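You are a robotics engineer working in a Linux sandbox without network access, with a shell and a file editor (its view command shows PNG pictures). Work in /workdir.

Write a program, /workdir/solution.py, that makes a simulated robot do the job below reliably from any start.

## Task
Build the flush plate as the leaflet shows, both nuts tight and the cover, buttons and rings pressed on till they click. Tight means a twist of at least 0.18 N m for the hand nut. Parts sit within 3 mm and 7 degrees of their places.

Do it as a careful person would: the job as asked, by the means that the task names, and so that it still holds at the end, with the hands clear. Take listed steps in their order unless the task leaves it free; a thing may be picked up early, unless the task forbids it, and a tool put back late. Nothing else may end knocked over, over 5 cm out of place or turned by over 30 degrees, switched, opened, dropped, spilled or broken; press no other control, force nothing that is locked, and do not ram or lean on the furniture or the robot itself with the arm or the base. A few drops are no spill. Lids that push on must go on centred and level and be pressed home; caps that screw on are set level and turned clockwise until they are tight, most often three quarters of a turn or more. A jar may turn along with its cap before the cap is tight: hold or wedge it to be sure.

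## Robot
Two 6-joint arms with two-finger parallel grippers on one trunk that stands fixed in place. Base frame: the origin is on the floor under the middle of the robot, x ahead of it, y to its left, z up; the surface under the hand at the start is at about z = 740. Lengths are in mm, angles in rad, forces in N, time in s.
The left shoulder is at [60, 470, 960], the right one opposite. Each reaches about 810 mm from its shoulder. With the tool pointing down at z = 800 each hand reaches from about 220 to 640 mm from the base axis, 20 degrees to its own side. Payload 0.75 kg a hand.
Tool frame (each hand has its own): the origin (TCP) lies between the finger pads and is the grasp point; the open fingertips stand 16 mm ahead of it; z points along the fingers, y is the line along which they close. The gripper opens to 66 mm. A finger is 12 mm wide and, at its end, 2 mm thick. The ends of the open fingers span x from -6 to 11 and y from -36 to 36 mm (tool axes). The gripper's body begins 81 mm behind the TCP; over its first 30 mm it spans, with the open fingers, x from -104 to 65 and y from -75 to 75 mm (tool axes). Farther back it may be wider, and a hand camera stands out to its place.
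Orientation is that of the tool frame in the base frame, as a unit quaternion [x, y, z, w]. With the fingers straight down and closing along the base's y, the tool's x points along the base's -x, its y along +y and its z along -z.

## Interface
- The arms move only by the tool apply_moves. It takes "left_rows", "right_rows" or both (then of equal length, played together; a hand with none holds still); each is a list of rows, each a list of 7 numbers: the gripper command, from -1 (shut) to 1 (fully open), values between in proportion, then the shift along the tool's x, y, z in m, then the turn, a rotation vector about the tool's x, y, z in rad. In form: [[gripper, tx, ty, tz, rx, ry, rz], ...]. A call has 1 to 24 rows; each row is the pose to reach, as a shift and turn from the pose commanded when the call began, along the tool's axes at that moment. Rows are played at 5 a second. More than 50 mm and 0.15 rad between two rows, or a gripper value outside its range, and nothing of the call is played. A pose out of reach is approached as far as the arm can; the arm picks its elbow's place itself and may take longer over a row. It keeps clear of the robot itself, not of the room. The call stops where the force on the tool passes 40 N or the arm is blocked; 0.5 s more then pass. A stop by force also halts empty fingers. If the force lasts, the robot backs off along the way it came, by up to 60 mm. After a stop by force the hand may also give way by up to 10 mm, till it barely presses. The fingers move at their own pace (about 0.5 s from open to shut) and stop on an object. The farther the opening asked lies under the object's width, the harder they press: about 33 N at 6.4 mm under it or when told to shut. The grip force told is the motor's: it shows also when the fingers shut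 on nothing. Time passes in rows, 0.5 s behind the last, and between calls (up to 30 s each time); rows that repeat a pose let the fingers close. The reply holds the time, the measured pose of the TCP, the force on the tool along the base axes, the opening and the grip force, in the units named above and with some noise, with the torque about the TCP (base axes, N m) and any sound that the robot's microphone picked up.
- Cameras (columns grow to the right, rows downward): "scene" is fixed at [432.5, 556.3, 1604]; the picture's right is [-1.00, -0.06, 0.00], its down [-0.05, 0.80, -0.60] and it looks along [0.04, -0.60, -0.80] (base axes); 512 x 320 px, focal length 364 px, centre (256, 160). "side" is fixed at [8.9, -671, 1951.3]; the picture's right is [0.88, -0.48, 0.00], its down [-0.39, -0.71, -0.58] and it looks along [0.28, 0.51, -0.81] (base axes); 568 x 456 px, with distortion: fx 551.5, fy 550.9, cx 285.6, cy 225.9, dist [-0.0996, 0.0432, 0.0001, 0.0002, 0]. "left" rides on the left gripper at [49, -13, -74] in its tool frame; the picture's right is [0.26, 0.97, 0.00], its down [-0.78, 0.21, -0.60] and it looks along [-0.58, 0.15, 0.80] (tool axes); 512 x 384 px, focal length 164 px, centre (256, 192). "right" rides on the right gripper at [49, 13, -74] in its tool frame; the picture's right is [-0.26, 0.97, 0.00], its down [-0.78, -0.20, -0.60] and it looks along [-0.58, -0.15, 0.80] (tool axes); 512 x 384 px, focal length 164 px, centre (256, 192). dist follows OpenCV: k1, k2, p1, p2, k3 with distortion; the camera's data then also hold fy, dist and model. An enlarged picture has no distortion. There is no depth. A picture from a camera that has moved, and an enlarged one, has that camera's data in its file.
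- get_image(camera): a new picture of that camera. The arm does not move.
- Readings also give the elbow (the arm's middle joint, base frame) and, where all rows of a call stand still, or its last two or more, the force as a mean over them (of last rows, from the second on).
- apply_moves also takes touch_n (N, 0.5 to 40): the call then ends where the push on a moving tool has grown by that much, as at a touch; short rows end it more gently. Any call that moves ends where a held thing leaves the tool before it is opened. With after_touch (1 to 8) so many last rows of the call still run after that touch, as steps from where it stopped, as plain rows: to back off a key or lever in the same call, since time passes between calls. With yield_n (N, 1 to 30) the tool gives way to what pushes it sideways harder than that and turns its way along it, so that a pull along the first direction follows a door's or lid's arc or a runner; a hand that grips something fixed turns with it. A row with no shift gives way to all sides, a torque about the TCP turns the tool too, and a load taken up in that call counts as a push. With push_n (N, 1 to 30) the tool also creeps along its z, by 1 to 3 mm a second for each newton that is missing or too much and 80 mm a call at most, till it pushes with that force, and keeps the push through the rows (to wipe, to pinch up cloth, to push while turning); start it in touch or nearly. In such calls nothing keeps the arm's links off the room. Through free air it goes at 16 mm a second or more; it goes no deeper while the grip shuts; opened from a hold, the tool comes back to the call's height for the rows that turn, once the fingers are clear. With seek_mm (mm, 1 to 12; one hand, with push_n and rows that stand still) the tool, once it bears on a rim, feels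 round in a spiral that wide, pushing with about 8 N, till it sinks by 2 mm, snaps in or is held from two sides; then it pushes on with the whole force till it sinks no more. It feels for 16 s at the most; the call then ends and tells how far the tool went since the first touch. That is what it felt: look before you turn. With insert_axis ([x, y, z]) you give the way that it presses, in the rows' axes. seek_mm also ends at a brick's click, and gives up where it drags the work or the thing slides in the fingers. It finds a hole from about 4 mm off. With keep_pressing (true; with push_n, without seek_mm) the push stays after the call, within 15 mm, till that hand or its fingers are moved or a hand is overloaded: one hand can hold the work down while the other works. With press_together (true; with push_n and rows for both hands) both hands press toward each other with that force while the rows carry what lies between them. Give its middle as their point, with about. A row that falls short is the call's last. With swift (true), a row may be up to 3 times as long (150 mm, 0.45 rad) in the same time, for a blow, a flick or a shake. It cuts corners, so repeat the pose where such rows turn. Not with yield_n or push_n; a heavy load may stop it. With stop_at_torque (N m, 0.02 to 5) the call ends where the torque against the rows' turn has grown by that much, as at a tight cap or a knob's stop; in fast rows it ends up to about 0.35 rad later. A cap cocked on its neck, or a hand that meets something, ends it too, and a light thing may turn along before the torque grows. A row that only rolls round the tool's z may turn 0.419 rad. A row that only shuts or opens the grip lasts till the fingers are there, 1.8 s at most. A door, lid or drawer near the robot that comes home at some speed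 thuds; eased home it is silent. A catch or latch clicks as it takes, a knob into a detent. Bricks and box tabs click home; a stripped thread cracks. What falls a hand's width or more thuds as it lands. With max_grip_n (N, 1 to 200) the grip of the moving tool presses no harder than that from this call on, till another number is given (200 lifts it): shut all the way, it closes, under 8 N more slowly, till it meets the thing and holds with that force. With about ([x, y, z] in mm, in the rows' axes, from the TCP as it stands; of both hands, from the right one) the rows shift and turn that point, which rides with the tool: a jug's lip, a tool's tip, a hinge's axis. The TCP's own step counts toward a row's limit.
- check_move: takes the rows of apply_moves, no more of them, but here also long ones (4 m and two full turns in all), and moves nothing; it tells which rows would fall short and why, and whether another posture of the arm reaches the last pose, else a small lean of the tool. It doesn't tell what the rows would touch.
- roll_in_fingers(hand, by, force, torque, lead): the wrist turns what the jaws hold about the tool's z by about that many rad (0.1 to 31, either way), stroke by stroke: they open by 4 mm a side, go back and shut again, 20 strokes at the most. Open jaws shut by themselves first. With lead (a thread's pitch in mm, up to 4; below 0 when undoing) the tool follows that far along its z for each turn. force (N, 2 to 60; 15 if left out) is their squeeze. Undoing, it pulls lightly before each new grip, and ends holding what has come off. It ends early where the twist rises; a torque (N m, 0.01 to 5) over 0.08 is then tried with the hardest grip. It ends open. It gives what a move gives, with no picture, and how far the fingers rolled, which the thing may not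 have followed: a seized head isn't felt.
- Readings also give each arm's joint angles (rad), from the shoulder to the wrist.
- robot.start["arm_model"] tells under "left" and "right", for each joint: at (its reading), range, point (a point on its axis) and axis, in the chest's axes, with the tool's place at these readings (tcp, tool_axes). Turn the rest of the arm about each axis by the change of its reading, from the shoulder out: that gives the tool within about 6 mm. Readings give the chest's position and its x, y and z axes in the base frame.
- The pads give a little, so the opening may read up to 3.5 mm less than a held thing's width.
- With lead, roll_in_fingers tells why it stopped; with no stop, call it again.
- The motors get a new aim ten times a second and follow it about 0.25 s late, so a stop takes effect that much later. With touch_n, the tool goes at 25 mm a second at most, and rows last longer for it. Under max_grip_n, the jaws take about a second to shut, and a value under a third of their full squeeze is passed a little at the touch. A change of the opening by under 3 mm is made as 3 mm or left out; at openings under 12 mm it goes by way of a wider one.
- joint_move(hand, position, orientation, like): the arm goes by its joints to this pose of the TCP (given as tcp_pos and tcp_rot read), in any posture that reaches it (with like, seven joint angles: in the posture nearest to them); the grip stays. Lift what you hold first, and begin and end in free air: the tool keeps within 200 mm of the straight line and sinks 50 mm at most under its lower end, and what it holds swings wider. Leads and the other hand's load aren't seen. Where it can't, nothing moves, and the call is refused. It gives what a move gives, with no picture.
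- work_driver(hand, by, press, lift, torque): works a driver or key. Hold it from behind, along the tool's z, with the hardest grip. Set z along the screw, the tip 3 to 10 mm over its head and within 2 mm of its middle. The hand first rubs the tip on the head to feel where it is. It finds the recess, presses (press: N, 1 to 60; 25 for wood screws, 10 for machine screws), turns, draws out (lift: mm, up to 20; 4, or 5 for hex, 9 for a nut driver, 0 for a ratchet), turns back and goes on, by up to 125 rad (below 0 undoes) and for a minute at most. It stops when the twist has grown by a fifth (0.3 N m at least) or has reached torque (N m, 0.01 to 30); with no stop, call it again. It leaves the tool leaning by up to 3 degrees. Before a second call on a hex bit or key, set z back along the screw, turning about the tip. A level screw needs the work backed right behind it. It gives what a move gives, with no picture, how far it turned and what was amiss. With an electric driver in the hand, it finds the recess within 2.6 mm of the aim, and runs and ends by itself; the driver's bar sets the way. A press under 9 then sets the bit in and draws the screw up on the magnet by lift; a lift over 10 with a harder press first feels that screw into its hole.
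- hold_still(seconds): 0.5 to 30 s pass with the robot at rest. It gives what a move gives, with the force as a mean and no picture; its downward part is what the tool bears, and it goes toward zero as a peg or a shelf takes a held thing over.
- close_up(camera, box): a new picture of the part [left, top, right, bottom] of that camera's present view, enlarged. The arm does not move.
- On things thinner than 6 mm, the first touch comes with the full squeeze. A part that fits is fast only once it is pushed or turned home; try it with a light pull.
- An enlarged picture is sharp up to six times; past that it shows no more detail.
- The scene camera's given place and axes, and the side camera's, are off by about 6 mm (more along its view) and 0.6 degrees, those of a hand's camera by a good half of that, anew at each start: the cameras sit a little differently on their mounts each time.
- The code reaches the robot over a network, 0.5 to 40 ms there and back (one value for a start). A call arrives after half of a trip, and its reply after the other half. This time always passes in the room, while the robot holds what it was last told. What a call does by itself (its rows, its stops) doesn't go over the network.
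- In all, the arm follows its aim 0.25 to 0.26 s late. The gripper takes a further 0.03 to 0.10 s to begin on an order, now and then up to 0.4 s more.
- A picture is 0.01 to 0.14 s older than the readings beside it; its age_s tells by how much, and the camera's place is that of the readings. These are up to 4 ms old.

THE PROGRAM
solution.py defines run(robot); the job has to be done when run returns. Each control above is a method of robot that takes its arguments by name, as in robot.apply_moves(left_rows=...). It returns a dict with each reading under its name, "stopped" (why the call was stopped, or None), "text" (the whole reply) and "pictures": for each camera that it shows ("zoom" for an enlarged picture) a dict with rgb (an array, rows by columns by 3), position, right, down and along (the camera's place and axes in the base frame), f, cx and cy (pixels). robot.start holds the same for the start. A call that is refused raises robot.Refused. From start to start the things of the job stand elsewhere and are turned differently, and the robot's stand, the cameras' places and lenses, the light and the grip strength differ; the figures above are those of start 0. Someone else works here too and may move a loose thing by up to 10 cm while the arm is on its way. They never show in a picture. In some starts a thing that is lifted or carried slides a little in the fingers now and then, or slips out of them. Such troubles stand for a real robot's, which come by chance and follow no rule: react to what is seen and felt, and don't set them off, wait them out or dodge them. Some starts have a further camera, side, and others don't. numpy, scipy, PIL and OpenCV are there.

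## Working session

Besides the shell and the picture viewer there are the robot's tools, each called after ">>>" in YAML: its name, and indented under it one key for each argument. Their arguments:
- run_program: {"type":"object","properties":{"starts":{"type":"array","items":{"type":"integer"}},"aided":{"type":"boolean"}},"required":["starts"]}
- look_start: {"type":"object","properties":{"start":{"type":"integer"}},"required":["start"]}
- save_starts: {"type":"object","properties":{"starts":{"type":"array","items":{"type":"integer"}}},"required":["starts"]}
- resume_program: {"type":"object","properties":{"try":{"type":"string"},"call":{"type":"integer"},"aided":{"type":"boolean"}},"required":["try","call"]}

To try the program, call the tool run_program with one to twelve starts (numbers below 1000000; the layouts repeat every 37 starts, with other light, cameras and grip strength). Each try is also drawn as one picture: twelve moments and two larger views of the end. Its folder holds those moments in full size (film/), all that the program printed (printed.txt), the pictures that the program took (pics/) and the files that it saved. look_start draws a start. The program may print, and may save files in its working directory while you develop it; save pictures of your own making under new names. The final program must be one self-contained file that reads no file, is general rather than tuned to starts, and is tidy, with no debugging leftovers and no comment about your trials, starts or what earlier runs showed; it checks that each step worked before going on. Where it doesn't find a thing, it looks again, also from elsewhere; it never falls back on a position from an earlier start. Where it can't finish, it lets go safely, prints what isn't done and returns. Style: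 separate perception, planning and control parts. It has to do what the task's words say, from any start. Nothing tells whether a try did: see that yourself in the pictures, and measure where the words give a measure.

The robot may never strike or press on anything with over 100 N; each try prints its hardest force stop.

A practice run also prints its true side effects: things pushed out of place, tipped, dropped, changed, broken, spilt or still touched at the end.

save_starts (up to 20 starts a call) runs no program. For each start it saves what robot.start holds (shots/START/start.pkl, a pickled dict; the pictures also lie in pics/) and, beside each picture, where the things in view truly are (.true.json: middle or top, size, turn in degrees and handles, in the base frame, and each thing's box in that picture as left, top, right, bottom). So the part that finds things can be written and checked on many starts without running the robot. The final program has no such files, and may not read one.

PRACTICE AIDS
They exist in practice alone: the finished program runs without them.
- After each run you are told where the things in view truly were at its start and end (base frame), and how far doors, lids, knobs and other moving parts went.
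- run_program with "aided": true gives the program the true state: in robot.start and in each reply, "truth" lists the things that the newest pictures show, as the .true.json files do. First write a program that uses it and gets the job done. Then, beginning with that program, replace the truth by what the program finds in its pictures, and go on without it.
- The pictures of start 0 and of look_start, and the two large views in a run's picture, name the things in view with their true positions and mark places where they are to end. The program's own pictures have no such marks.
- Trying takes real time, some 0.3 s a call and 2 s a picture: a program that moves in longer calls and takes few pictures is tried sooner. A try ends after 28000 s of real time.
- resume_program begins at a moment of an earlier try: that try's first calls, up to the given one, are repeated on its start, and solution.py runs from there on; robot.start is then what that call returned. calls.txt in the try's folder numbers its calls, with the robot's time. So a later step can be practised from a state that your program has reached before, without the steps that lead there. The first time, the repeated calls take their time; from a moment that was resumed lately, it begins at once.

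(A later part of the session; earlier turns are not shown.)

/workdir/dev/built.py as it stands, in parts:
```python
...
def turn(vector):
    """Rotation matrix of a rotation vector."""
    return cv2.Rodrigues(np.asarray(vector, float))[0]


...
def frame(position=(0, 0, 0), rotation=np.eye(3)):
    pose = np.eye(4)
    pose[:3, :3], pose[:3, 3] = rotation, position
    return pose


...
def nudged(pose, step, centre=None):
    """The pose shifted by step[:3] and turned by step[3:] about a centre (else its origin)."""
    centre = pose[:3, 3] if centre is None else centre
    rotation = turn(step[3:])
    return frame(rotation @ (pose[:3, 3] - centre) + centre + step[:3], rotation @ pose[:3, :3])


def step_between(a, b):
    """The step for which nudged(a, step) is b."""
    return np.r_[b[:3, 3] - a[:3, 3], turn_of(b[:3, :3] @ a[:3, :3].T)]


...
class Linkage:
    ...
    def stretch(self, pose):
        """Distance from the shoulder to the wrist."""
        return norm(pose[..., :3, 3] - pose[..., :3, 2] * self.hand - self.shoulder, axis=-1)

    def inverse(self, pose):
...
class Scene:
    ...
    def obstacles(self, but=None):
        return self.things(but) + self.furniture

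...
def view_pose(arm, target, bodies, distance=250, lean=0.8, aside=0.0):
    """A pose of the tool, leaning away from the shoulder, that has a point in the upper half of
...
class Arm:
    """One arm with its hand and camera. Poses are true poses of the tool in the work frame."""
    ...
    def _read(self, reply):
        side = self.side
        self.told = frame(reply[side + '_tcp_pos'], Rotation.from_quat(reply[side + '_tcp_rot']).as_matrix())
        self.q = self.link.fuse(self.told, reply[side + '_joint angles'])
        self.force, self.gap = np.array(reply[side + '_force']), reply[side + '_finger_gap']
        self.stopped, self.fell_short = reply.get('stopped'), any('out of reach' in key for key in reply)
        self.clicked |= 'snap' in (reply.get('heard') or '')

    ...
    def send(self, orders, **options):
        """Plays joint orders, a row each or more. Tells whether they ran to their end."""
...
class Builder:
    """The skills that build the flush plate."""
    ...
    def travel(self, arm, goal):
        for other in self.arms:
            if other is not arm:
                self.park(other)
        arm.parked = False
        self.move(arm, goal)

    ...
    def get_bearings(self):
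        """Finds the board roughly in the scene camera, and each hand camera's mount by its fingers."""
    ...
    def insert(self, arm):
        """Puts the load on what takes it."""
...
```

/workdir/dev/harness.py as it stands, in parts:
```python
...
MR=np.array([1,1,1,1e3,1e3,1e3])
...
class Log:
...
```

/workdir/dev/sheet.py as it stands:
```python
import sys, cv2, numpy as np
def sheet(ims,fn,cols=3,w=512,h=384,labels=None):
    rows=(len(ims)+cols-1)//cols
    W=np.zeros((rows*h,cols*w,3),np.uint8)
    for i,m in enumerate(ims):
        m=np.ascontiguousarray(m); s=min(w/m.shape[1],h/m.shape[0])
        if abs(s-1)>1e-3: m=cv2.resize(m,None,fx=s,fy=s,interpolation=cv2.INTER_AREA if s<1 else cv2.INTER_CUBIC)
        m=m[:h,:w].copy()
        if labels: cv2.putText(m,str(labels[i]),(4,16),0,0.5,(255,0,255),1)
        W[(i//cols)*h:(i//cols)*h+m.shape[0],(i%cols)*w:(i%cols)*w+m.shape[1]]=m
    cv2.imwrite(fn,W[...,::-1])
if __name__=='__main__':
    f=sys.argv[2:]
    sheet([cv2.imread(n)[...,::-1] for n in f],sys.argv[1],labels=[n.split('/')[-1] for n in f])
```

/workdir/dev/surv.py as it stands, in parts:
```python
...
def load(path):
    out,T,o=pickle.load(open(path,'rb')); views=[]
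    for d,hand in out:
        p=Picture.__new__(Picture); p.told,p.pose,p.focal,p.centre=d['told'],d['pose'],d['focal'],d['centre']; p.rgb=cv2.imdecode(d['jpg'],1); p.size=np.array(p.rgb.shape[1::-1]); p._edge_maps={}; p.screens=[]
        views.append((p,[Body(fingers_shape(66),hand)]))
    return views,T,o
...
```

```bash
cd /workdir; cat dev/job.py dev/harness.py dev/t42.py dev/t43.py dev/summ.py
```

```text
"""dev wrappers: prints, pictures, truth"""
from harness import *
import functools,traceback
B=Builder
NOW={'show':True}
def say(s,*a): print('[%d]'%s.robot.n,*a)
def tell(s,p,at=None):
    if not hasattr(s.robot,'last_truth') or getattr(s,'o',None) is None: return
    c=[t for t in s.robot.last_truth if t['name']==TRUTH.get(p.name,p.name)]; at=p.seat[:3,3] if at is None else at
    if c:
        t=min(c,key=lambda t:norm(t['centre']-s.o-at)); print('     truth',p.name,t['centre']-s.o,'yaw',t['yaw'],'tilt',t['tilt'],np.array(t['foot_top_z'])-749)
def show(s,a,pic,tag,extra=()):
    if not NOW['show']: return
    im=draw(pic,s.scene.things()+s.scene.hand(a)+list(extra),scale=1.5 if pic.size[0]<700 else 1,spacing=6,im=None if pic.size[0]>=700 else None) if 0 else draw(pic,s.scene.things()+s.scene.hand(a)+list(extra),scale=2 if pic.size[0]<700 else 1,spacing=6)
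    cv2.imwrite('v%04d_%s.jpg'%(s.robot.n,tag),im[...,::-1])
def wrapm(cls,name):
    def deco(f):
        orig=getattr(cls,name)
        setattr(cls,name,lambda s,*a,**k:f(orig,s,*a,**k))
    return deco
@wrapm(Arm,'_read')
def _(o,s,r):
    o(s,r)
    if r.get('stopped'): print('   STOP',r['stopped'],'F',s.force,'T',r[s.side+'_ft_torque'])
    if r.get('heard'): print('   HEARD',repr(r['heard']))
@wrapm(Scene,'locate')
def _(o,s,a,pics,close=False):
    MS.clear(); o(s,a,pics,close); NOW['pics']=pics; m=max(MS,key=lambda m:m.share)
    if m.share<.5 or norm(m.step[:3])>3 or close: print('      locate',a.side,m.step*MR,'share %.2f n %d'%(m.share,m.count),'tries',len(MS))
    MS.clear()
MS=[]
@wrapm(Match,'__init__')
def _(o,s,*a,**k):
    o(s,*a,**k); MS.append(s); del MS[:-12]; s.count=0
@wrapm(Scene,'match_part')
def _(o,s,pics,p,*r,**k):
    m=o(s,pics,p,*r,**k); NOW['m']=m; return m
@wrapm(Scene,'match_load')
def _(o,s,*r,**k):
    m=o(s,*r,**k); NOW['m']=m; return m
@wrapm(Scene,'locate_by_load')
def _(o,s,a,pics):
    o(s,a,pics); m=MS[-1]; print('      watch',m.step*MR,'share %.2f n %d'%(m.share,m.count),'sd',np.sqrt(np.diag(m.cov_after))*MR)
    if NOW['show']: cv2.imwrite('v%04d_watch.jpg'%a.robot.n,draw(pics[0],s.things()+s.hand(a),scale=2,spacing=6)[...,::-1])
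    return m
@wrapm(Scene,'search')
def _(o,s,pics,kind,toppled=False,*r,**k):
    t=time.process_time(); f=o(s,pics,kind,toppled,*r,**k)
    print('    search',[n for n,v in KINDS.items() if v is kind][0],'toppled' if toppled else '','%.1fs'%(time.process_time()-t),' | '.join('%.2f %s t%.0f'%(e,np.round(p[:3,3]).astype(int),np.degrees(tilt_of(p))) for e,p in f[:3])); return f
@wrapm(Part,'lose')
def _(o,s,*r): print('   LOSE',s.name); o(s,*r)
@wrapm(B,'see_part')
def _(o,s,a,p,*r,**k):
    try: return o(s,a,p,*r,**k)
    finally:
        m=NOW['m']; say(s,'  part',p.name,m.step*MR,'share %.2f n %d'%(m.share,m.count),None if p.pose is None else p.pose[:3,3]); show(s,a,NOW['pics'][1],'part')
        if p.pose is not None: tell(s,p,p.pose[:3,3])
@wrapm(B,'see_load')
def _(o,s,a,*r,**k):
    o(s,a,*r,**k); m=NOW['m']; A=np.kron(np.eye(2),a.pose[:3,:3]); P=a.pose@a.hold
    say(s,'  held',A.T@m.step*MR,'share %.2f n %d'%(m.share,m.count),'at',P[:3,3],'axis',P[:2,2]*1e3,'gap',a.gap); show(s,a,m.pictures[0],'held')
    if a.load.kind is COVER: print('     believed',put(P,Z*18.5)); tell(s,a.load); print('     plate',[np.array(t['centre'])-s.o for t in getattr(s.robot,'last_truth',[]) if t['name']=='back plate'])
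@wrapm(B,'line_up')
def _(o,s,a,g,pt,*r,**k):
    n=s.robot.n; o(s,a,g,pt,*r,**k); h,e=a.miss(g,pt); say(s,'    up %d h %.1f'%(s.robot.n-n,h),e*MR)
@wrapm(B,'lower')
def _(o,s,a,g,pt,*r,**k):
    n=s.robot.n; h=o(s,a,g,pt,*r,**k); say(s,'    low %d h %.1f'%(s.robot.n-n,h),a.miss(raised(g,h),pt)[1]*MR,'Fz',a.force[2]); return h
@wrapm(Arm,'rub')
def _(o,s,g,pt,w,*r,**k):
    x=o(s,g,pt,w,*r,**k); print('        rub',w,'h %.1f'%s.miss(g,pt)[0],'Fz',s.force[2]); return x
@wrapm(B,'take')
def _(o,s,p,m):
    say(s,'TAKE',p.name,m.arm.side,'tilt',round(np.degrees(m.grip.tilt)),'w',m.grip.width,'cost %.1f'%m.cost,'from',p.pose[:3,3],'to',m.place[:3,3]); o(s,p,m)
@wrapm(B,'stroke')
def _(o,s,a,tools,back,tw):
    r=o(s,a,tools,back,tw); c=[c for c in s.robot.calls[-4:] if 'stop_at_torque' in c[1]][-1][2]
    say(s,'    stroke %.2f'%r[0],r[1],'gap',c[a.side+'_finger_gap'],'Tz',c[a.side+'_ft_torque'][2],'Fz',c[a.side+'_force'][2],'back',a.miss(back[0],PINCH)[0].round(1)); return r
@wrapm(B,'tighten')
def _(o,s,n):
    dump(s,'tighten '+n.name); say(s,'TIGHTEN',n.name)
    if NOW.get('skip'): return
    o(s,n)
@wrapm(B,'press')
def _(o,s,p): say(s,'PRESS',p.name); o(s,p)
@wrapm(B,'survey')
def _(o,s,*a):
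    say(s,'SURVEY',*a); pics=o(s,*a)
    if pics and NOW['show']: sheet([draw(p,s.scene.things(),scale=1,spacing=8) for p in pics],'v%04d_survey.jpg'%s.robot.n,cols=3,w=640,h=480)
    return pics
@wrapm(B,'look_closer')
def _(o,s,*a):
    say(s,'CLOSER',*a); pics=o(s,*a)
    if NOW['show']: sheet([draw(p,s.scene.things(),scale=1,spacing=8) for p in pics],'v%04d_closer.jpg'%s.robot.n,cols=3,w=512,h=384)
    return pics
@wrapm(Scene,'evidence')
def _(o,s,pics,kind,pose,bodies):
    r=o(s,pics,kind,pose,bodies)
    if NOW.get('insp'): print('    evidence',[n for n,v in KINDS.items() if v is kind][0],pose[:3,3],'%.2f'%(r[0] or -1),r[1][:3,3])
    return r
@wrapm(B,'inspect')
def _(o,s,parts):
    dump(s,'inspect'); say(s,'INSPECT'); NOW['insp']=1; o(s,parts); NOW['insp']=0
@wrapm(Arm,'follow')
def _(o,s,postures,*r,**k):
    drops=NOW.get('drops',{})
    if s.load and drops.get(s.load.name) and len(postures)>8 and k.get('rest')==1:
        drops[s.load.name]-=1; rng=NOW['rng']; n=int(len(postures)*rng.uniform(.15,.85)); postures=list(postures)
        o(s,postures[:n]); print('   DROP',s.load.name,(s.pose@s.hold)[:3,3]); s.opening=min(66,s.gap+14); o(s,postures[n:n+2]); s.set_gap(0); s.stopped='dropped'
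        return False
    return o(s,postures,*r,**k)
@wrapm(B,'fit')
def _(o,s,p):
    if p.seated: return
    if NOW.get('until')==p.name: raise KeyboardInterrupt
    dump(s,'fit '+p.name); say(s,'FIT',p.name,'cpu %.0f'%time.process_time(),time.strftime('%H:%M:%S'),'clock',s.robot.calls[-1][2].get('clock'))
    if not NOW.get('goon'): return o(s,p)
    try: o(s,p)
    except Lost as e: print('Not done (going on):',e)
def byname(s): return {p.name:p for p in s.scene.parts}
def go(robot,run=None,ck=None,first=None,**opt):
    NOW.update(opt); NOW['rng']=np.random.default_rng(int(abs(robot.start['left_tcp_pos'][0]*10))+opt.get('seed',0)); out=sys.stdout; sys.stdout=open('o.txt','w',buffering=1)
    if run:
        s=restore(robot,run,ck); s.get_bearings=lambda:None; B.get_bearings=lambda s:None; del s.get_bearings
    else:
        s=B(Log(robot)); s.o=origin(robot.start['truth']) if robot.start.get('truth') else None
    try:
        if first: first(s)
        s.build()
    except KeyboardInterrupt: pass
    except Exception: traceback.print_exc(file=sys.stdout); traceback.print_exc(file=out)
    s.robot.save(); sys.stdout.flush(); sys.stdout=out
    print(''.join(l[:90].strip()+'; ' for l in open('o.txt') if any(k in l for k in ('Not done','is built'))),'calls',s.robot.n,'MB',__import__('resource').getrusage(0).ru_maxrss//1024)
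def from_truth(s,T,parts):
    T=list(T)
    for p in parts:
        c=[t for t in T if t['name']==TRUTH.get(p.name,p.name)]
        if p.pose is not None: c.sort(key=lambda t:norm(t['centre'][:2]-s.o[:2]-p.pose[:2,3]))
        if not c: print('no truth for',p.name); continue
        t=c[0]; T.remove(t)
        p.pose=level(t['centre'][0]-s.o[0],t['centre'][1]-s.o[1],t['foot_top_z'][0]-749,0 if p.kind.round else np.radians(t['yaw']+90))
"""dev harness: logging, checkpoints, resume"""
import sys,pickle,os,time,io,json,glob
sys.path.insert(0,'/workdir/dev')
import built
from built import *
from sheet import sheet
np.set_printoptions(precision=2,suppress=True,linewidth=200)
MR=np.array([1,1,1,1e3,1e3,1e3])
KINDS={n:v for n,v in vars(built).items() if isinstance(v,Kind)}
class Log:
    def __init__(s,robot,first=0):
        s._r=robot; s.start=robot.start; s.Refused=robot.Refused; s.calls=[('start',{},robot.start,None)]; s.first=first; s.tag=None; s.truth={}; s._t(robot.start)
    def _t(s,r):
        if r.get('truth'): s.last_truth=r['truth']
    @property
    def n(s): return s.first+len(s.calls)-1
    def __getattr__(s,k):
        f=getattr(s._r,k)
        def g(**kw):
            r=f(**kw); s._t(r); c=dict(r)
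            if c.get('pictures'):
                c['pictures']={n:dict(p,rgb=cv2.imencode('.jpg',p['rgb'],[1,97])[1]) for n,p in c['pictures'].items()}
            s.calls.append((k,kw,c,s.tag)); return r
        return g
    def save(s): pickle.dump((s.first,s.calls),open('log.pkl','wb'))
def load_log(run):
    first,calls=pickle.load(open((glob.glob('/workdir/runs/%s/log.pkl'%run) or glob.glob('/workdir/runs/%s*/log.pkl'%run))[0],'rb'))
    for c in calls[1:]:
        for p in (c[2].get('pictures') or {}).values(): p['rgb']=cv2.imdecode(p['rgb'],1)
    return first,calls
def dump(job,name):
    ids={id(v):('kind',n) for n,v in KINDS.items()}; ids.update({id(v.shape):('shape',n) for n,v in KINDS.items()}); ids[id(job.robot)]=('robot','')
    class P(pickle.Pickler):
        def persistent_id(s,o): return ids.get(id(o))
    P(open('ck_%04d_%s.pkl'%(job.robot.n,name.replace(' ','_')),'wb')).dump(job)
def restore(robot,run,name):
    f=sorted(glob.glob('/workdir/runs/%s/ck_*%s*.pkl'%(run,name)) or glob.glob('/workdir/runs/%s*/ck_*%s*.pkl'%(run,name)))[-1]; R=Log(robot,int(f.split('ck_')[1][:4])) if robot else None
    class U(pickle.Unpickler):
        def persistent_load(s,i): return R if i[0]=='robot' else KINDS[i[1]] if i[0]=='kind' else KINDS[i[1]].shape
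    job=U(open(f,'rb')).load()
    for p in job.scene.parts: p.__dict__.setdefault('secured',False); p.__dict__.setdefault('sought_at',[])
    return job
def draw(pic,bodies,screens=(),scale=2,spacing=4,im=None,col=(0,255,0)):
    if im is None: im=cv2.resize(pic.rgb.clip(0,255).astype(np.uint8),None,fx=scale,fy=scale,interpolation=cv2.INTER_CUBIC)
    o=Outline(pic,bodies,screens,spacing)
    for p,w in zip(o.pixels,o.weights):
        cv2.circle(im,tuple(int(round(x*16)) for x in ((p+.5)*scale-.5)),int(7*scale),col if w>.9 else (255,0,255),-1,cv2.LINE_AA,4)
    return im
def shot(n):
    s=pickle.load(open('/workdir/shots/%d/start.pkl'%n,'rb')); T=list({(t['name'],tuple(t['centre'])):t for f in glob.glob('/workdir/shots/%d/pics/*.true.json'%n) for t in json.load(open(f))['things']}.values())
    return s,T
def origin(T):
    for name,d in (('back plate',(0,0)),('flush plate board',(30,-10))):
        for t in T:
            if t['name']==name: return np.array([t['centre'][0]-d[0],t['centre'][1]-d[1],749.])
TRUTH={'far hand nut':'hand nut','near hand nut':'hand nut','spring on the red rod':'return spring','spring on the blue rod':'return spring'}
from harness import *
def trace(run):
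    first,calls=pickle.load(open('/workdir/runs/%s/log.pkl'%run,'rb'))
    class R: start=calls[0][2]
    arms={s:Arm(R,s) for s in ('left','right')}; out=[]
    for n,c in enumerate(calls):
        if c[0]!='apply_moves': continue
        side='left' if 'left_rows' in c[1] else 'right'; a=arms[side]; r=c[1][side+'_rows'][-1]
        a.aim=a.aim@frame(np.array(r[1:4])*1000,turn(r[4:7])); q0=a.q; a._read(c[2])
        if a.stopped: a.aim=a.told
        out.append((n,side,a.q.copy(),a.link.inverse(a.aim)-a.q,a.q-q0,a.force,len(c[1][side+'_rows']),bool(a.stopped),a.link))
    return out
if __name__=='__main__':
    for n,side,q,lead,dq,F,k,st,_ in trace(sys.argv[1]):
        if int(sys.argv[2])<=n<=int(sys.argv[3]): print(n,side[0],k,'lead',(lead*1e3).round(1),'moved',(dq*1e3).round(1),F,q.round(2) if n==int(sys.argv[2]) else '')
from t42 import *
for run in sys.argv[1:]:
    T=trace(run); print(run)
    for side in ('left','right'):
        t=[x for x in T if x[1]==side]; seg=[]
        def flush(end=''):
            if len(seg)>5:
                for i in range(0,len(seg),45):
                    g=seg[i:i+45]; L=np.array([x[3] for x in g])*1e3
                    print('  ',side[0],g[0][0],g[-1][0],'med',np.median(L,0).round(0),'iqr',np.subtract(*np.percentile(L,[85,15],0)).round(0),end)
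            seg.clear()
        for x in t:
            if x[7]: flush('stop')
            else: seg.append(x)
        flush()
"""summary of dev runs: python dev/summ.py 036"""
import sys,glob,re
for d in sorted(glob.glob('/workdir/runs/%s*'%sys.argv[1])):
    try: L=open(d+'/o.txt').read().split('\n')
    except Exception: continue
    out=[]; last=None; nuts=[]; rubs=0; cur=None; strokes=0
    for l in L:
        m=re.match(r'\s+truth (far|near) hand nut .*yaw (\S+) tilt (\S+) \[\s*(\S+)',l)
        if m:
            last=(float(m[2]),m[4])
            if cur is not None: cur[1]=last
        if 'TIGHTEN' in l: cur=[last,last,0,[]]; nuts.append(cur)
        if 'FIT' in l: cur=None
        if cur and 'stroke' in l:
            cur[2]+=1
            if 'True' in l: cur[3].append(l.split()[2]+'/'+l.split('Tz')[1].split()[0])
        rubs+='rub' in l
    takes=[re.match(r'.*TAKE (.*) (left|right) tilt (\S+).*cost (\S+)',l) for l in L if 'TAKE' in l]
    takes=[t for t in takes if t]
    print(d.split('/')[-1],'built' if any('is built' in l for l in L) else 'FAILED','takes',len(takes),'maxcost',max([float(t[4]) for t in takes] or [0]),'rubs',rubs,
      'nuts',['%.0fdeg z%s n%d %s'%((a[0]-b[0])%360,b[1],n,' '.join(t)) for a,b,n,t in nuts if a],'cpu',[l.split('cpu')[1].split()[0] for l in L if 'cpu' in l][-1:])
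    for l in L:
        if any(k in l for k in ('Trying','Not done','While','Error')) or ('HEARD' in l and "'snap'" not in l) or ('STOP' in l and 'torque grew' not in l and 'left the tool' not in l): print('     ',l[:130])
```

```bash
cd /workdir/dev; export PYTHONPATH=$PYTHONPATH:.; python t43.py 044_start48 044_start38 2>&1 | head -90
```

```text
044_start48
   l 1 112 med [ -0.   1.   5. -10.  -4.   3.] iqr [ 6. 10. 11. 12.  8.  6.] stop
   l 113 177 med [ -0.   0.   3. -12.  -5.   2.] iqr [ 9. 15. 12.  6. 10. 11.] stop
   l 178 188 med [ -4.  -2.   4. -11.  -5.  -2.] iqr [ 9. 15.  5.  7.  3. 22.] stop
   l 194 261 med [ 4.  5.  3. -1.  6. 24.] iqr [14. 38. 29. 34. 20. 15.] stop
   l 264 303 med [  4. -22.   7.  -3.   5.  28.] iqr [ 3.  2.  4.  2.  4. 13.] stop
   l 312 380 med [ -0.  15. -18.  11.   7.  21.] iqr [10. 17. 31. 18. 16. 11.] stop
   l 381 446 med [-2. 13. -7.  8.  1. 22.] iqr [ 8. 17. 36. 19. 17. 14.] stop
   l 449 560 med [-12.   8.   0.  31. -22.   8.] iqr [11.  9. 24. 34. 29. 20.] stop
   l 561 632 med [-14.   6.  -1.  30. -30.   9.] iqr [ 6.  9. 29.  9. 19. 11.] stop
   l 633 704 med [-16.   5.  -4.  28. -26.  14.] iqr [ 6. 41. 30.  5. 16.  8.] stop
   l 705 801 med [-12.   4.  -3.  30. -26.  10.] iqr [ 8. 32. 17.  6. 12.  8.] stop
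   l 802 833 med [ -21. -100.  149.   27.  -45.   27.] iqr [ 80. 322. 859. 607. 733. 318.] stop
   r 26 753 med [-2.  8. -1. -6. -2.  6.] iqr [ 5. 15. 11. 16. 10. 13.] 
   r 754 763 med [-0.  4. -2. -2.  4.  2.] iqr [13. 10.  8. 21. 14. 23.] 
044_start38
   l 1 112 med [-0.  4.  5.  1. -7. -1.] iqr [ 5. 16. 14. 13. 13.  6.] stop
   l 113 179 med [-0.  6.  4.  1. -4. -6.] iqr [ 7.  9. 12.  8.  8.  8.] stop
   l 180 192 med [-2.  5. -1.  2. -2. -3.] iqr [ 9.  8.  8. 12.  6. 11.] stop
   l 198 265 med [ 4. -2. 12.  1.  1. 31.] iqr [20. 39. 33. 18. 27. 10.] stop
   l 266 308 med [  3. -27.  16.   1.  -3.  30.] iqr [ 1.  7.  7.  4.  8. 14.] stop
   l 316 381 med [  3.  12. -11.   2.   4.  23.] iqr [ 9. 18. 25. 28. 15. 21.] 
   l 382 448 med [ 2. 13. -5.  3.  3. 23.] iqr [12. 13. 17. 25.  8. 29.] 
   l 449 559 med [-0.  7.  2. -1. -2. 17.] iqr [ 5. 31. 31. 12. 20. 12.] 
   l 563 632 med [ 0. 11. -3.  6.  1. 15.] iqr [ 6. 20. 20.  9. 13. 10.] 
   l 635 697 med [ -0.  16. -11.  10.   7.  12.] iqr [ 6. 15. 22. 18. 13. 12.] 
   r 26 722 med [-6.  6.  1. -4. -2.  4.] iqr [ 7. 18. 12. 13. 12. 13.] 
   r 723 747 med [-0.  2. 10. -2. -4.  1.] iqr [ 7. 35. 20.  5. 18.  7.] 
```

```bash
cd /workdir; grep -n "STOP\|^\[4[3-5]" runs/044_start48/o.txt | head -70; sed -n 440,456p runs/044_start48/calls.txt | cut -c1-250
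```

```text
103:   STOP stopped in row 4 (left hand): the torque grew by the amount asked; the commanded pose is now the measured one F [-6.4  8.8 -1. ] T [-0.29, -0.05, -0.32]
108:   STOP stopped in row 3 (left hand): the torque grew by the amount asked; the commanded pose is now the measured one F [-7.   9.3 -0.7] T [-0.32, -0.17, -0.31]
177:   STOP stopped in row 24 (left hand): the torque grew by the amount asked; the commanded pose is now the measured one F [ 4.9 -7.2  3.4] T [0.29, 0.32, -0.21]
182:   STOP stopped in row 5 (left hand): the torque grew by the amount asked; the commanded pose is now the measured one F [-1.   1.6 -0.1] T [-0.05, 0.01, -0.2]
240:[431]   part spring on the red rod [0.11 0.08 2.   0.1  0.09 0.  ] share 0.73 n 164 [ 0.11 42.08 20.  ]
242:[431] FIT spring on the blue rod cpu 60 07:01:37 clock None
243:[431] TAKE spring on the blue rod left tilt 10 w 18 cost 0.1 from [ 58.96 313.26  -0.81] to [ -0. -42.  20.]
244:[434]   part spring on the blue rod [-0.11 -0.79 -0.34 -0.   -0.    0.  ] share 0.69 n 198 [ 58.85 312.46  -1.15]
246:[437]     up 2 h 4.9 [  1.08  -0.39   0.    10.73 -11.77  -2.11]
247:[441]     low 4 h -0.5 [  0.42  -0.07   0.    -0.42 -10.66  -0.53] Fz 2.8
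248:[445]   held [-0.82  0.   -2.58 -7.61 -0.01  1.32] share 0.63 n 211 at [ 51.   311.66  29.01] axis [-1.21 12.65] gap 17.3
249:[448]   held [-0.15 -0.24  0.71  4.46 -0.05 -0.94] share 0.68 n 202 at [  2.73 -38.79  70.02] axis [11.82  3.26] gap 17.3
250:[450]     up 1 h 5.9 [ 0.6  -0.71  0.   -8.28 -9.87 -1.26]
252:[453]   held [-0.37  0.05  0.63 -1.74 -0.09  0.36] share 0.65 n 202 at [  1.63 -43.37  46.98] axis [-0.23 -1.16] gap 17.3
253:[453]     up 0 h 5.0 [-0.73  0.26  0.   -7.87 -5.25  0.  ]
254:[458]     low 5 h 1.3 [  0.89  -1.08   0.   -12.84  -8.04   2.27] Fz 1.9
446:   STOP stopped in row 8 (left hand): the force on the tool passed its limit at 40 N (the readings are from after the stop); the commanded pose is now the measured one F [-8.1  6.7 -3.1] T [-0.1, -0.15, -0.04]
440 667.2 s apply_moves
441 668.2 s apply_moves
442 669.5 s apply_moves
443 670.8 s apply_moves
444 670.9 s get_image
445 670.9 s close_up
446 676.8 s apply_moves
447 676.8 s get_image
448 676.9 s close_up
449 678.4 s apply_moves
450 679.3 s apply_moves
451 679.3 s get_image
452 679.4 s close_up
453 679.4 s close_up
454 680.9 s apply_moves
455 681.9 s apply_moves
456 682.8 s apply_moves
```

```bash
cd /workdir/dev; export PYTHONPATH=$PYTHONPATH:.; cat > t44.py <<'E'
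from harness import *
run=sys.argv[1]; lo,hi=int(sys.argv[2]),int(sys.argv[3])
first,calls=pickle.load(open('/workdir/runs/%s/log.pkl'%run,'rb'))
class R: start=calls[0][2]
arms={s:Arm(R,s) for s in ('left','right')}
for n,c in enumerate(calls):
    if c[0]!='apply_moves': continue
    side='left' if 'left_rows' in c[1] else 'right'; a=arms[side]; r=c[1][side+'_rows'][-1]
    a.aim=a.aim@frame(np.array(r[1:4])*1000,turn(r[4:7])); a._read(c[2])
    if lo<=n<=hi: print(n,side[0],len(c[1][side+'_rows']),'told',a.told[:3,3].round(0),'aim-told',(step_between(a.told,a.aim)*MR).round(1),'stretch %.0f'%a.link.stretch(a.aim),[k for k in c[2] if not k.startswith(('left','right')) and k not in('text','pictures','stopped','truth','clock','chest position','chest axes')], 'STOP' if a.stopped else '')
    if a.stopped: a.aim=a.told
E
python t44.py 044_start48 300 470
```

```text
300 l 24 told [379.  61. 788.] aim-told [ -1.   -0.3   9.4  -5.9  -5.  -38.5] stretch 510 [] 
301 l 3 told [378.  62. 788.] aim-told [  1.    0.4   9.1  -9.3  -5.4 -29.9] stretch 510 [] 
302 l 24 told [382.  61. 787.] aim-told [  1.9   1.2   9.7 -13.5  -6.  -12. ] stretch 510 [] 
303 l 3 told [381.  62. 788.] aim-told [  1.9   1.4   9.7 -10.1  -5.9 -15.7] stretch 509 [] 
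306 l 24 told [379.  61. 787.] aim-told [  1.    1.1   9.5  -5.9  -9.  -77.1] stretch 510 ['stopped in row 24 (left hand)'] STOP
307 l 24 told [381.  64. 788.] aim-told [  2.4  -0.8   8.6 -14.  -13.7 -14.5] stretch 510 [] 
308 l 1 told [381.  64. 789.] aim-told [  2.2  -1.    8.5 -14.  -13.7 -14.5] stretch 510 [] 
311 l 24 told [382.  64. 789.] aim-told [   -2.9    -4.2     8.6    -6.9  -176.  -2910.1] stretch 511 ['stopped in row 5 (left hand)'] STOP
312 l 3 told [381.  64. 785.] aim-told [  1.4   1.2  -3.6   7.5  -1.8 -21.4] stretch 511 [] 
315 l 6 told [380.  64. 816.] aim-told [  3.8  -2.6  13.4 -15.1 -20.4 -22.3] stretch 513 [] 
316 l 19 told [461. 279. 822.] aim-told [  7.6  -0.4  -1.8  16.8  -2.9 -26.2] stretch 448 [] 
319 l 3 told [460. 279. 806.] aim-told [  9.   -2.4  -1.6  15.5 -10.6 -36.1] stretch 448 [] 
320 l 2 told [469. 276. 806.] aim-told [ 10.1  -0.5  -1.   16.5 -11.  -31.6] stretch 455 [] 
321 l 2 told [472. 275. 805.] aim-told [  8.8   0.4  -0.5  16.2  -8.8 -32.8] stretch 456 [] 
322 l 2 told [470. 277. 800.] aim-told [  7.9   0.2  -2.5  12.5  -4.4 -28.3] stretch 455 [] 
323 l 2 told [469. 278. 794.] aim-told [  6.6   0.6  -2.7  14.7  -0.4 -25.4] stretch 455 [] 
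324 l 2 told [472. 277. 790.] aim-told [  3.9  -0.4  -4.5  14.4   3.  -30.9] stretch 453 [] 
325 l 2 told [470. 278. 784.] aim-told [  3.7  -0.8  -4.2  16.    5.9 -31.2] stretch 451 [] 
326 l 3 told [470. 277. 784.] aim-told [  3.9  -0.6  -4.1  20.    5.5 -31.2] stretch 451 [] 
327 l 4 told [465. 276. 812.] aim-told [  8.2  -1.5   8.8   8.1 -19.3 -24.4] stretch 447 [] 
330 l 15 told [425. 103. 833.] aim-told [ -0.5   0.6  -6.6  10.   -0.3 -28.4] stretch 514 [] 
333 l 3 told [425. 103. 817.] aim-told [ -1.4  -0.3  -5.4  11.9   0.1 -25.9] stretch 512 [] 
334 l 2 told [424. 104. 806.] aim-told [  1.1  -3.5  -2.9   5.6 -11.1 -31.3] stretch 514 [] 
335 l 2 told [426. 102. 806.] aim-told [  1.   -3.4  -2.1   6.6  -7.3 -33.6] stretch 516 [] 
339 l 2 told [425. 100. 806.] aim-told [  1.7  -3.2  -2.3   6.6  -7.2 -33.1] stretch 516 [] 
340 l 2 told [426.  99. 806.] aim-told [  2.1  -1.3  -2.7   9.2  -5.9 -30.1] stretch 517 [] 
341 l 2 told [427.  99. 806.] aim-told [  1.4   0.6  -4.3  14.2   0.3 -25.7] stretch 516 [] 
342 l 2 told [427.  99. 805.] aim-told [  1.    1.6  -4.5  10.6   1.8 -24.5] stretch 515 [] 
343 l 2 told [426. 101. 802.] aim-told [  1.6   1.6  -3.8  13.    3.  -23.3] stretch 514 [] 
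344 l 2 told [425. 102. 798.] aim-told [  0.4   2.8  -7.3  16.1   6.6 -24.8] stretch 512 [] 
345 l 2 told [425. 103. 793.] aim-told [  1.2   2.5  -6.8   9.4   0.6 -23.6] stretch 512 [] 
346 l 2 told [426. 102. 791.] aim-told [  1.9   1.2  -6.7  12.8  -3.9 -27.3] stretch 513 [] 
347 l 2 told [426. 102. 791.] aim-told [ -0.9   0.8  -2.9   5.8   2.6 -21.4] stretch 511 [] 
350 l 3 told [424. 103. 789.] aim-told [  1.2  -0.1  -0.8   7.8  -4.4 -25. ] stretch 511 [] 
351 l 6 told [421. 104. 830.] aim-told [  4.6  -3.6  12.9 -13.9 -24.2 -29.7] stretch 514 [] 
354 l 12 told [402. 316. 826.] aim-told [  6.5   1.9  -5.1  17.    5.  -31. ] stretch 343 [] 
357 l 4 told [401. 316. 808.] aim-told [ 10.3   0.2  -1.1  15.3  -9.8 -31.1] stretch 343 [] 
358 l 2 told [412. 314. 808.] aim-told [ 10.2   1.5  -0.9  17.1  -5.6 -32.8] stretch 350 [] 
359 l 2 told [412. 316. 803.] aim-told [  9.2   1.   -1.1  16.7  -6.9 -24.3] stretch 351 [] 
360 l 2 told [410. 317. 798.] aim-told [  6.7   1.3  -2.8  18.1   0.6 -25.4] stretch 350 [] 
361 l 2 told [412. 316. 794.] aim-told [  5.9   0.9  -3.1  13.    0.5 -31.4] stretch 348 [] 
362 l 2 told [411. 314. 789.] aim-told [  5.    2.4  -3.7  19.   -0.2 -26.4] stretch 347 [] 
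363 l 2 told [411. 316. 785.] aim-told [  5.1   3.6  -3.9  16.5   5.1 -27.1] stretch 346 [] 
364 l 3 told [411. 316. 785.] aim-told [  5.    3.2  -3.6  22.3   3.8 -26.5] stretch 346 [] 
365 l 4 told [406. 315. 814.] aim-told [  8.8  -0.6   6.3  10.4 -17.6 -28.1] stretch 343 [] 
368 l 16 told [424.  20. 835.] aim-told [ -1.   -0.5  -7.6  14.4   0.2 -24.9] stretch 539 [] 
371 l 4 told [426.  22. 817.] aim-told [ -1.3  -3.   -3.8   8.9  -8.5 -31.9] stretch 539 [] 
372 l 2 told [426.  19. 809.] aim-told [ -1.   -3.8  -3.    3.1  -5.3 -28.3] stretch 541 [] 
376 l 2 told [427.  18. 808.] aim-told [ -1.3  -3.4  -2.3   3.2  -4.  -29.4] stretch 542 [] 
377 l 2 told [425.  19. 802.] aim-told [ -1.8  -2.1  -4.1   3.8  -3.7 -29.9] stretch 541 [] 
378 l 2 told [426.  19. 800.] aim-told [ -2.8   0.6  -9.2  15.5   3.9 -27.9] stretch 541 [] 
379 l 21 told [424.  20. 795.] aim-told [ -1.5   2.5  -3.1   8.5   2.2 -27.5] stretch 537 [] 
380 l 2 told [424.  20. 795.] aim-told [  0.6   1.7  -4.8   8.1  -3.2 -26.1] stretch 538 [] 
381 l 2 told [425.  20. 793.] aim-told [  0.8   1.6  -5.    8.1  -2.9 -32.3] stretch 539 [] 
382 l 2 told [425.  20. 792.] aim-told [  0.9   1.4  -5.4   6.9  -3.7 -25. ] stretch 539 [] 
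383 l 2 told [425.  20. 792.] aim-told [ -0.6   0.8  -3.1   7.3  -2.1 -20.6] stretch 539 [] 
386 l 3 told [425.  20. 792.] aim-told [ -0.2   0.8  -2.8   6.9  -4.1 -22.4] stretch 539 [] 
387 l 6 told [423.  21. 832.] aim-told [  2.8  -4.   15.9 -18.9 -25.2 -23.1] stretch 543 [] 
390 l 9 told [331.  82. 805.] aim-told [ -2.1   2.4  -7.3  11.5   6.3 -29.7] stretch 465 [] 
393 l 4 told [332.  81. 788.] aim-told [ -1.8   3.7  -6.8  17.6   1.5 -33.4] stretch 465 [] 
394 l 2 told [332.  84. 780.] aim-told [  1.8   1.5  -3.7   5.9  -0.1 -29.5] stretch 467 [] 
395 l 2 told [331.  85. 775.] aim-told [  1.7   1.9  -3.9   8.   -0.5 -28.5] stretch 468 [] 
396 l 2 told [333.  84. 770.] aim-told [  1.2   2.   -3.7   4.3  -2.8 -28. ] stretch 468 [] 
397 l 2 told [334.  82. 768.] aim-told [ -0.1   4.   -5.9  13.2   3.4 -23.5] stretch 467 [] 
398 l 2 told [333.  83. 767.] aim-told [ -0.4   4.4  -6.4   9.7   1.9 -19.5] stretch 466 [] 
399 l 3 told [333.  83. 766.] aim-told [ -0.2   3.9  -5.1   8.7   0.1 -22.2] stretch 466 [] 
400 l 4 told [333.  82. 794.] aim-told [  4.1  -2.8   9.8 -21.3 -16.8 -26. ] stretch 469 [] 
403 l 7 told [424. 104. 840.] aim-told [  1.1  -1.4  -4.3   7.5  -2.1 -26.1] stretch 519 [] 
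406 l 4 told [427. 102. 821.] aim-told [  0.7  -2.6  -3.9  10.1  -8.  -28.2] stretch 520 [] 
407 l 2 told [428. 100. 812.] aim-told [  2.2  -3.8  -3.    6.9 -10.2 -32. ] stretch 522 [] 
408 l 2 told [430.  98. 812.] aim-told [  1.   -2.7  -2.3   9.6  -6.5 -36.7] stretch 523 [] 
412 l 2 told [430.  98. 812.] aim-told [ -0.1  -1.7  -4.3  10.7  -5.5 -36.5] stretch 522 [] 
413 l 2 told [430.  98. 811.] aim-told [ -1.4  -0.6  -4.9  11.8   0.7 -32.1] stretch 521 [] 
414 l 2 told [430.  98. 810.] aim-told [ -1.9  -0.1  -6.2  12.7   0.5 -25.8] stretch 520 [] 
415 l 2 told [429. 100. 808.] aim-told [ -1.6  -0.2  -5.5  11.7  -0.3 -23.3] stretch 519 [] 
416 l 2 told [429. 100. 807.] aim-told [ -4.2   2.4 -13.7  24.5  13.  -35.4] stretch 518 [] 
417 l 21 told [426. 102. 806.] aim-told [ -0.5   0.5  -5.6   9.3   3.2 -28.8] stretch 517 [] 
418 l 2 told [426. 102. 806.] aim-told [ -0.2   0.2  -9.8  16.8   8.4 -31.5] stretch 519 [] 
419 l 21 told [427. 103. 806.] aim-told [ -0.8  -0.2  -6.6  11.2   2.3 -30.6] stretch 517 [] 
420 l 21 told [425. 103. 799.] aim-told [  1.   -0.1  -0.3   6.8  -4.7 -30.4] stretch 517 [] 
421 l 2 told [427. 103. 798.] aim-told [  2.   -1.8  -3.6   3.5  -6.1 -36.4] stretch 519 [] 
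422 l 2 told [427. 102. 794.] aim-told [  1.1  -2.2  -3.9   6.7  -3.9 -34.2] stretch 520 [] 
423 l 2 told [428. 101. 788.] aim-told [  1.7  -2.5  -3.2  -0.2  -8.7 -33.7] stretch 521 [] 
424 l 2 told [429. 100. 784.] aim-told [ -0.2  -1.1  -6.7  10.1  -1.4 -33.4] stretch 520 [] 
425 l 2 told [429. 100. 784.] aim-told [ -0.8   0.8  -2.9   7.1   3.1 -18.7] stretch 519 [] 
428 l 3 told [428. 100. 784.] aim-told [  0.2   0.5  -2.7   5.2  -2.7 -24.9] stretch 519 [] 
429 l 6 told [425. 101. 825.] aim-told [  5.7  -3.6  13.7 -11.1 -25.8 -27.5] stretch 522 [] 
432 l 22 told [475. 379. 802.] aim-told [  7.7   0.6  -2.5  20.2   0.9 -25.8] stretch 392 [] 
435 l 3 told [473. 380. 786.] aim-told [ 11.4  -1.3   0.1  16.3  -7.7 -33.4] stretch 393 [] 
436 l 2 told [484. 380. 785.] aim-told [ 11.6  -0.    0.4  20.7 -10.3 -27.7] stretch 402 [] 
437 l 2 told [485. 380. 785.] aim-told [ 11.7  -0.7   0.4  22.1 -10.9 -25.2] stretch 403 [] 
438 l 2 told [484. 381. 780.] aim-told [ 10.9  -1.8  -0.1  19.2  -9.2 -27.2] stretch 403 [] 
439 l 2 told [483. 380. 776.] aim-told [  9.9  -1.3  -0.4  17.2  -3.5 -33.5] stretch 403 [] 
440 l 2 told [484. 379. 771.] aim-told [  9.5  -1.   -1.5  14.  -11.7 -33.2] stretch 401 [] 
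441 l 2 told [484. 380. 768.] aim-told [  9.7  -1.   -1.2  12.5 -11.5 -33.1] stretch 401 [] 
442 l 3 told [485. 378. 768.] aim-told [  8.3   0.1  -1.4  14.8  -5.7 -31. ] stretch 401 [] 
443 l 4 told [478. 378. 796.] aim-told [ 12.2  -1.1   9.2  13.3 -24.9 -25.8] stretch 395 [] 
446 l 24 told [427.  22. 836.] aim-told [ -2.1  -2.5  -4.1   4.5  -3.3 -31.8] stretch 544 [] 
449 l 3 told [428.  20. 826.] aim-told [ -4.2  -1.1  -7.7  10.7   0.5 -26.1] stretch 542 [] 
450 l 2 told [426.  18. 814.] aim-told [ -2.5  -2.7  -3.8   4.4  -6.6 -28.3] stretch 543 [] 
454 l 2 told [425.  19. 810.] aim-told [ -4.4  -0.8  -5.8   9.3  -1.3 -32.7] stretch 542 [] 
455 l 2 told [423.  20. 804.] aim-told [ -4.   -0.5  -5.9   9.6  -1.3 -33.2] stretch 541 [] 
456 l 2 told [424.  20. 800.] aim-told [ -4.1  -0.3  -7.4   9.9  -0.5 -31.4] stretch 541 [] 
457 l 2 told [424.  20. 794.] aim-told [ -4.2  -0.7  -6.7   9.6  -1.9 -29. ] stretch 541 [] 
458 l 2 told [424.  20. 788.] aim-told [ -3.2  -1.5  -5.4   3.5  -4.  -31.1] stretch 541 [] 
459 l 2 told [424.  20. 787.] aim-told [ -1.1   1.1  -3.1   6.3   1.9 -18.9] stretch 541 [] 
462 l 3 told [425.  20. 787.] aim-told [ -1.3   0.5  -2.9  10.2  -0.  -22.2] stretch 541 [] 
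463 l 6 told [424.  20. 827.] aim-told [  2.1  -3.8  15.9 -16.7 -23.  -30.6] stretch 545 [] 
466 l 10 told [432.  81. 894.] aim-told [  0.5  -2.1   9.8  -8.9 -17.3 -29.5] stretch 502 [] 
469 l 10 told [435.  57. 883.] aim-told [ -1.1  -2.3  -2.4   8.2  -7.1 -29.5] stretch 585 [] 
```

```bash
cd /workdir; cat > solution.py <<'E'
import sys,os; sys.path.insert(0,'/workdir/dev')
from harness import *
def leads(a,tag):
    base=a.order.copy(); L=[]
    for s in (1,-1,1,-1):
        d=s*np.array([1,1,-1,1,1,1])*.06
        a.send([base+d,base+d,base+d*.5,base,base]); L.append(a.link.inverse(a.aim)-a.q)
    L=np.array(L)*1e3; print(tag,'mean lead',L.mean(0).round(1),'half',((L[1::2]-L[::2]).mean(0)/2).round(1))
def sync(a,show=False):
    r0=a.robot.hold_still(seconds=.5); a._read(r0); t0=a.told
    r=a.robot.joint_move(hand=a.side,position=[float(v) for v in a.aim[:3,3]],orientation=[float(v) for v in Rotation.from_matrix(a.aim[:3,:3]).as_quat()],like=list(r0[a.side+'_joint angles']))
    a._read(r); print('sync moved',step_between(t0,a.told)*MR,'aim-told',step_between(a.told,a.aim)*MR,'dt',r['clock']-r0['clock'])
    if show: print(r['text'])
    t0=a.told; a.send([a.order]*3); print('  null moved',step_between(t0,a.told)*MR)
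def run(robot):
    s=Builder(Log(robot)); s.get_bearings()
    for a in s.arms[:1]:
        s.travel(a,view_pose(a,(0,0,0),s.scene.obstacles(),230,.3))
        leads(a,'start'); sync(a,True); leads(a,'synced'); sync(a); leads(a,'synced2')
        a.aim=nudged(a.aim,np.array([3,0,0,0,0,.03])); a.order=a.link.inverse(a.aim)
        leads(a,'falsified'); sync(a); leads(a,'synced3')
        s.travel(a,view_pose(a,(-100,250,0),s.scene.obstacles(),200,.1))
        leads(a,'elsewhere'); sync(a); leads(a,'synced4')
E
```

```text
(no output)
```

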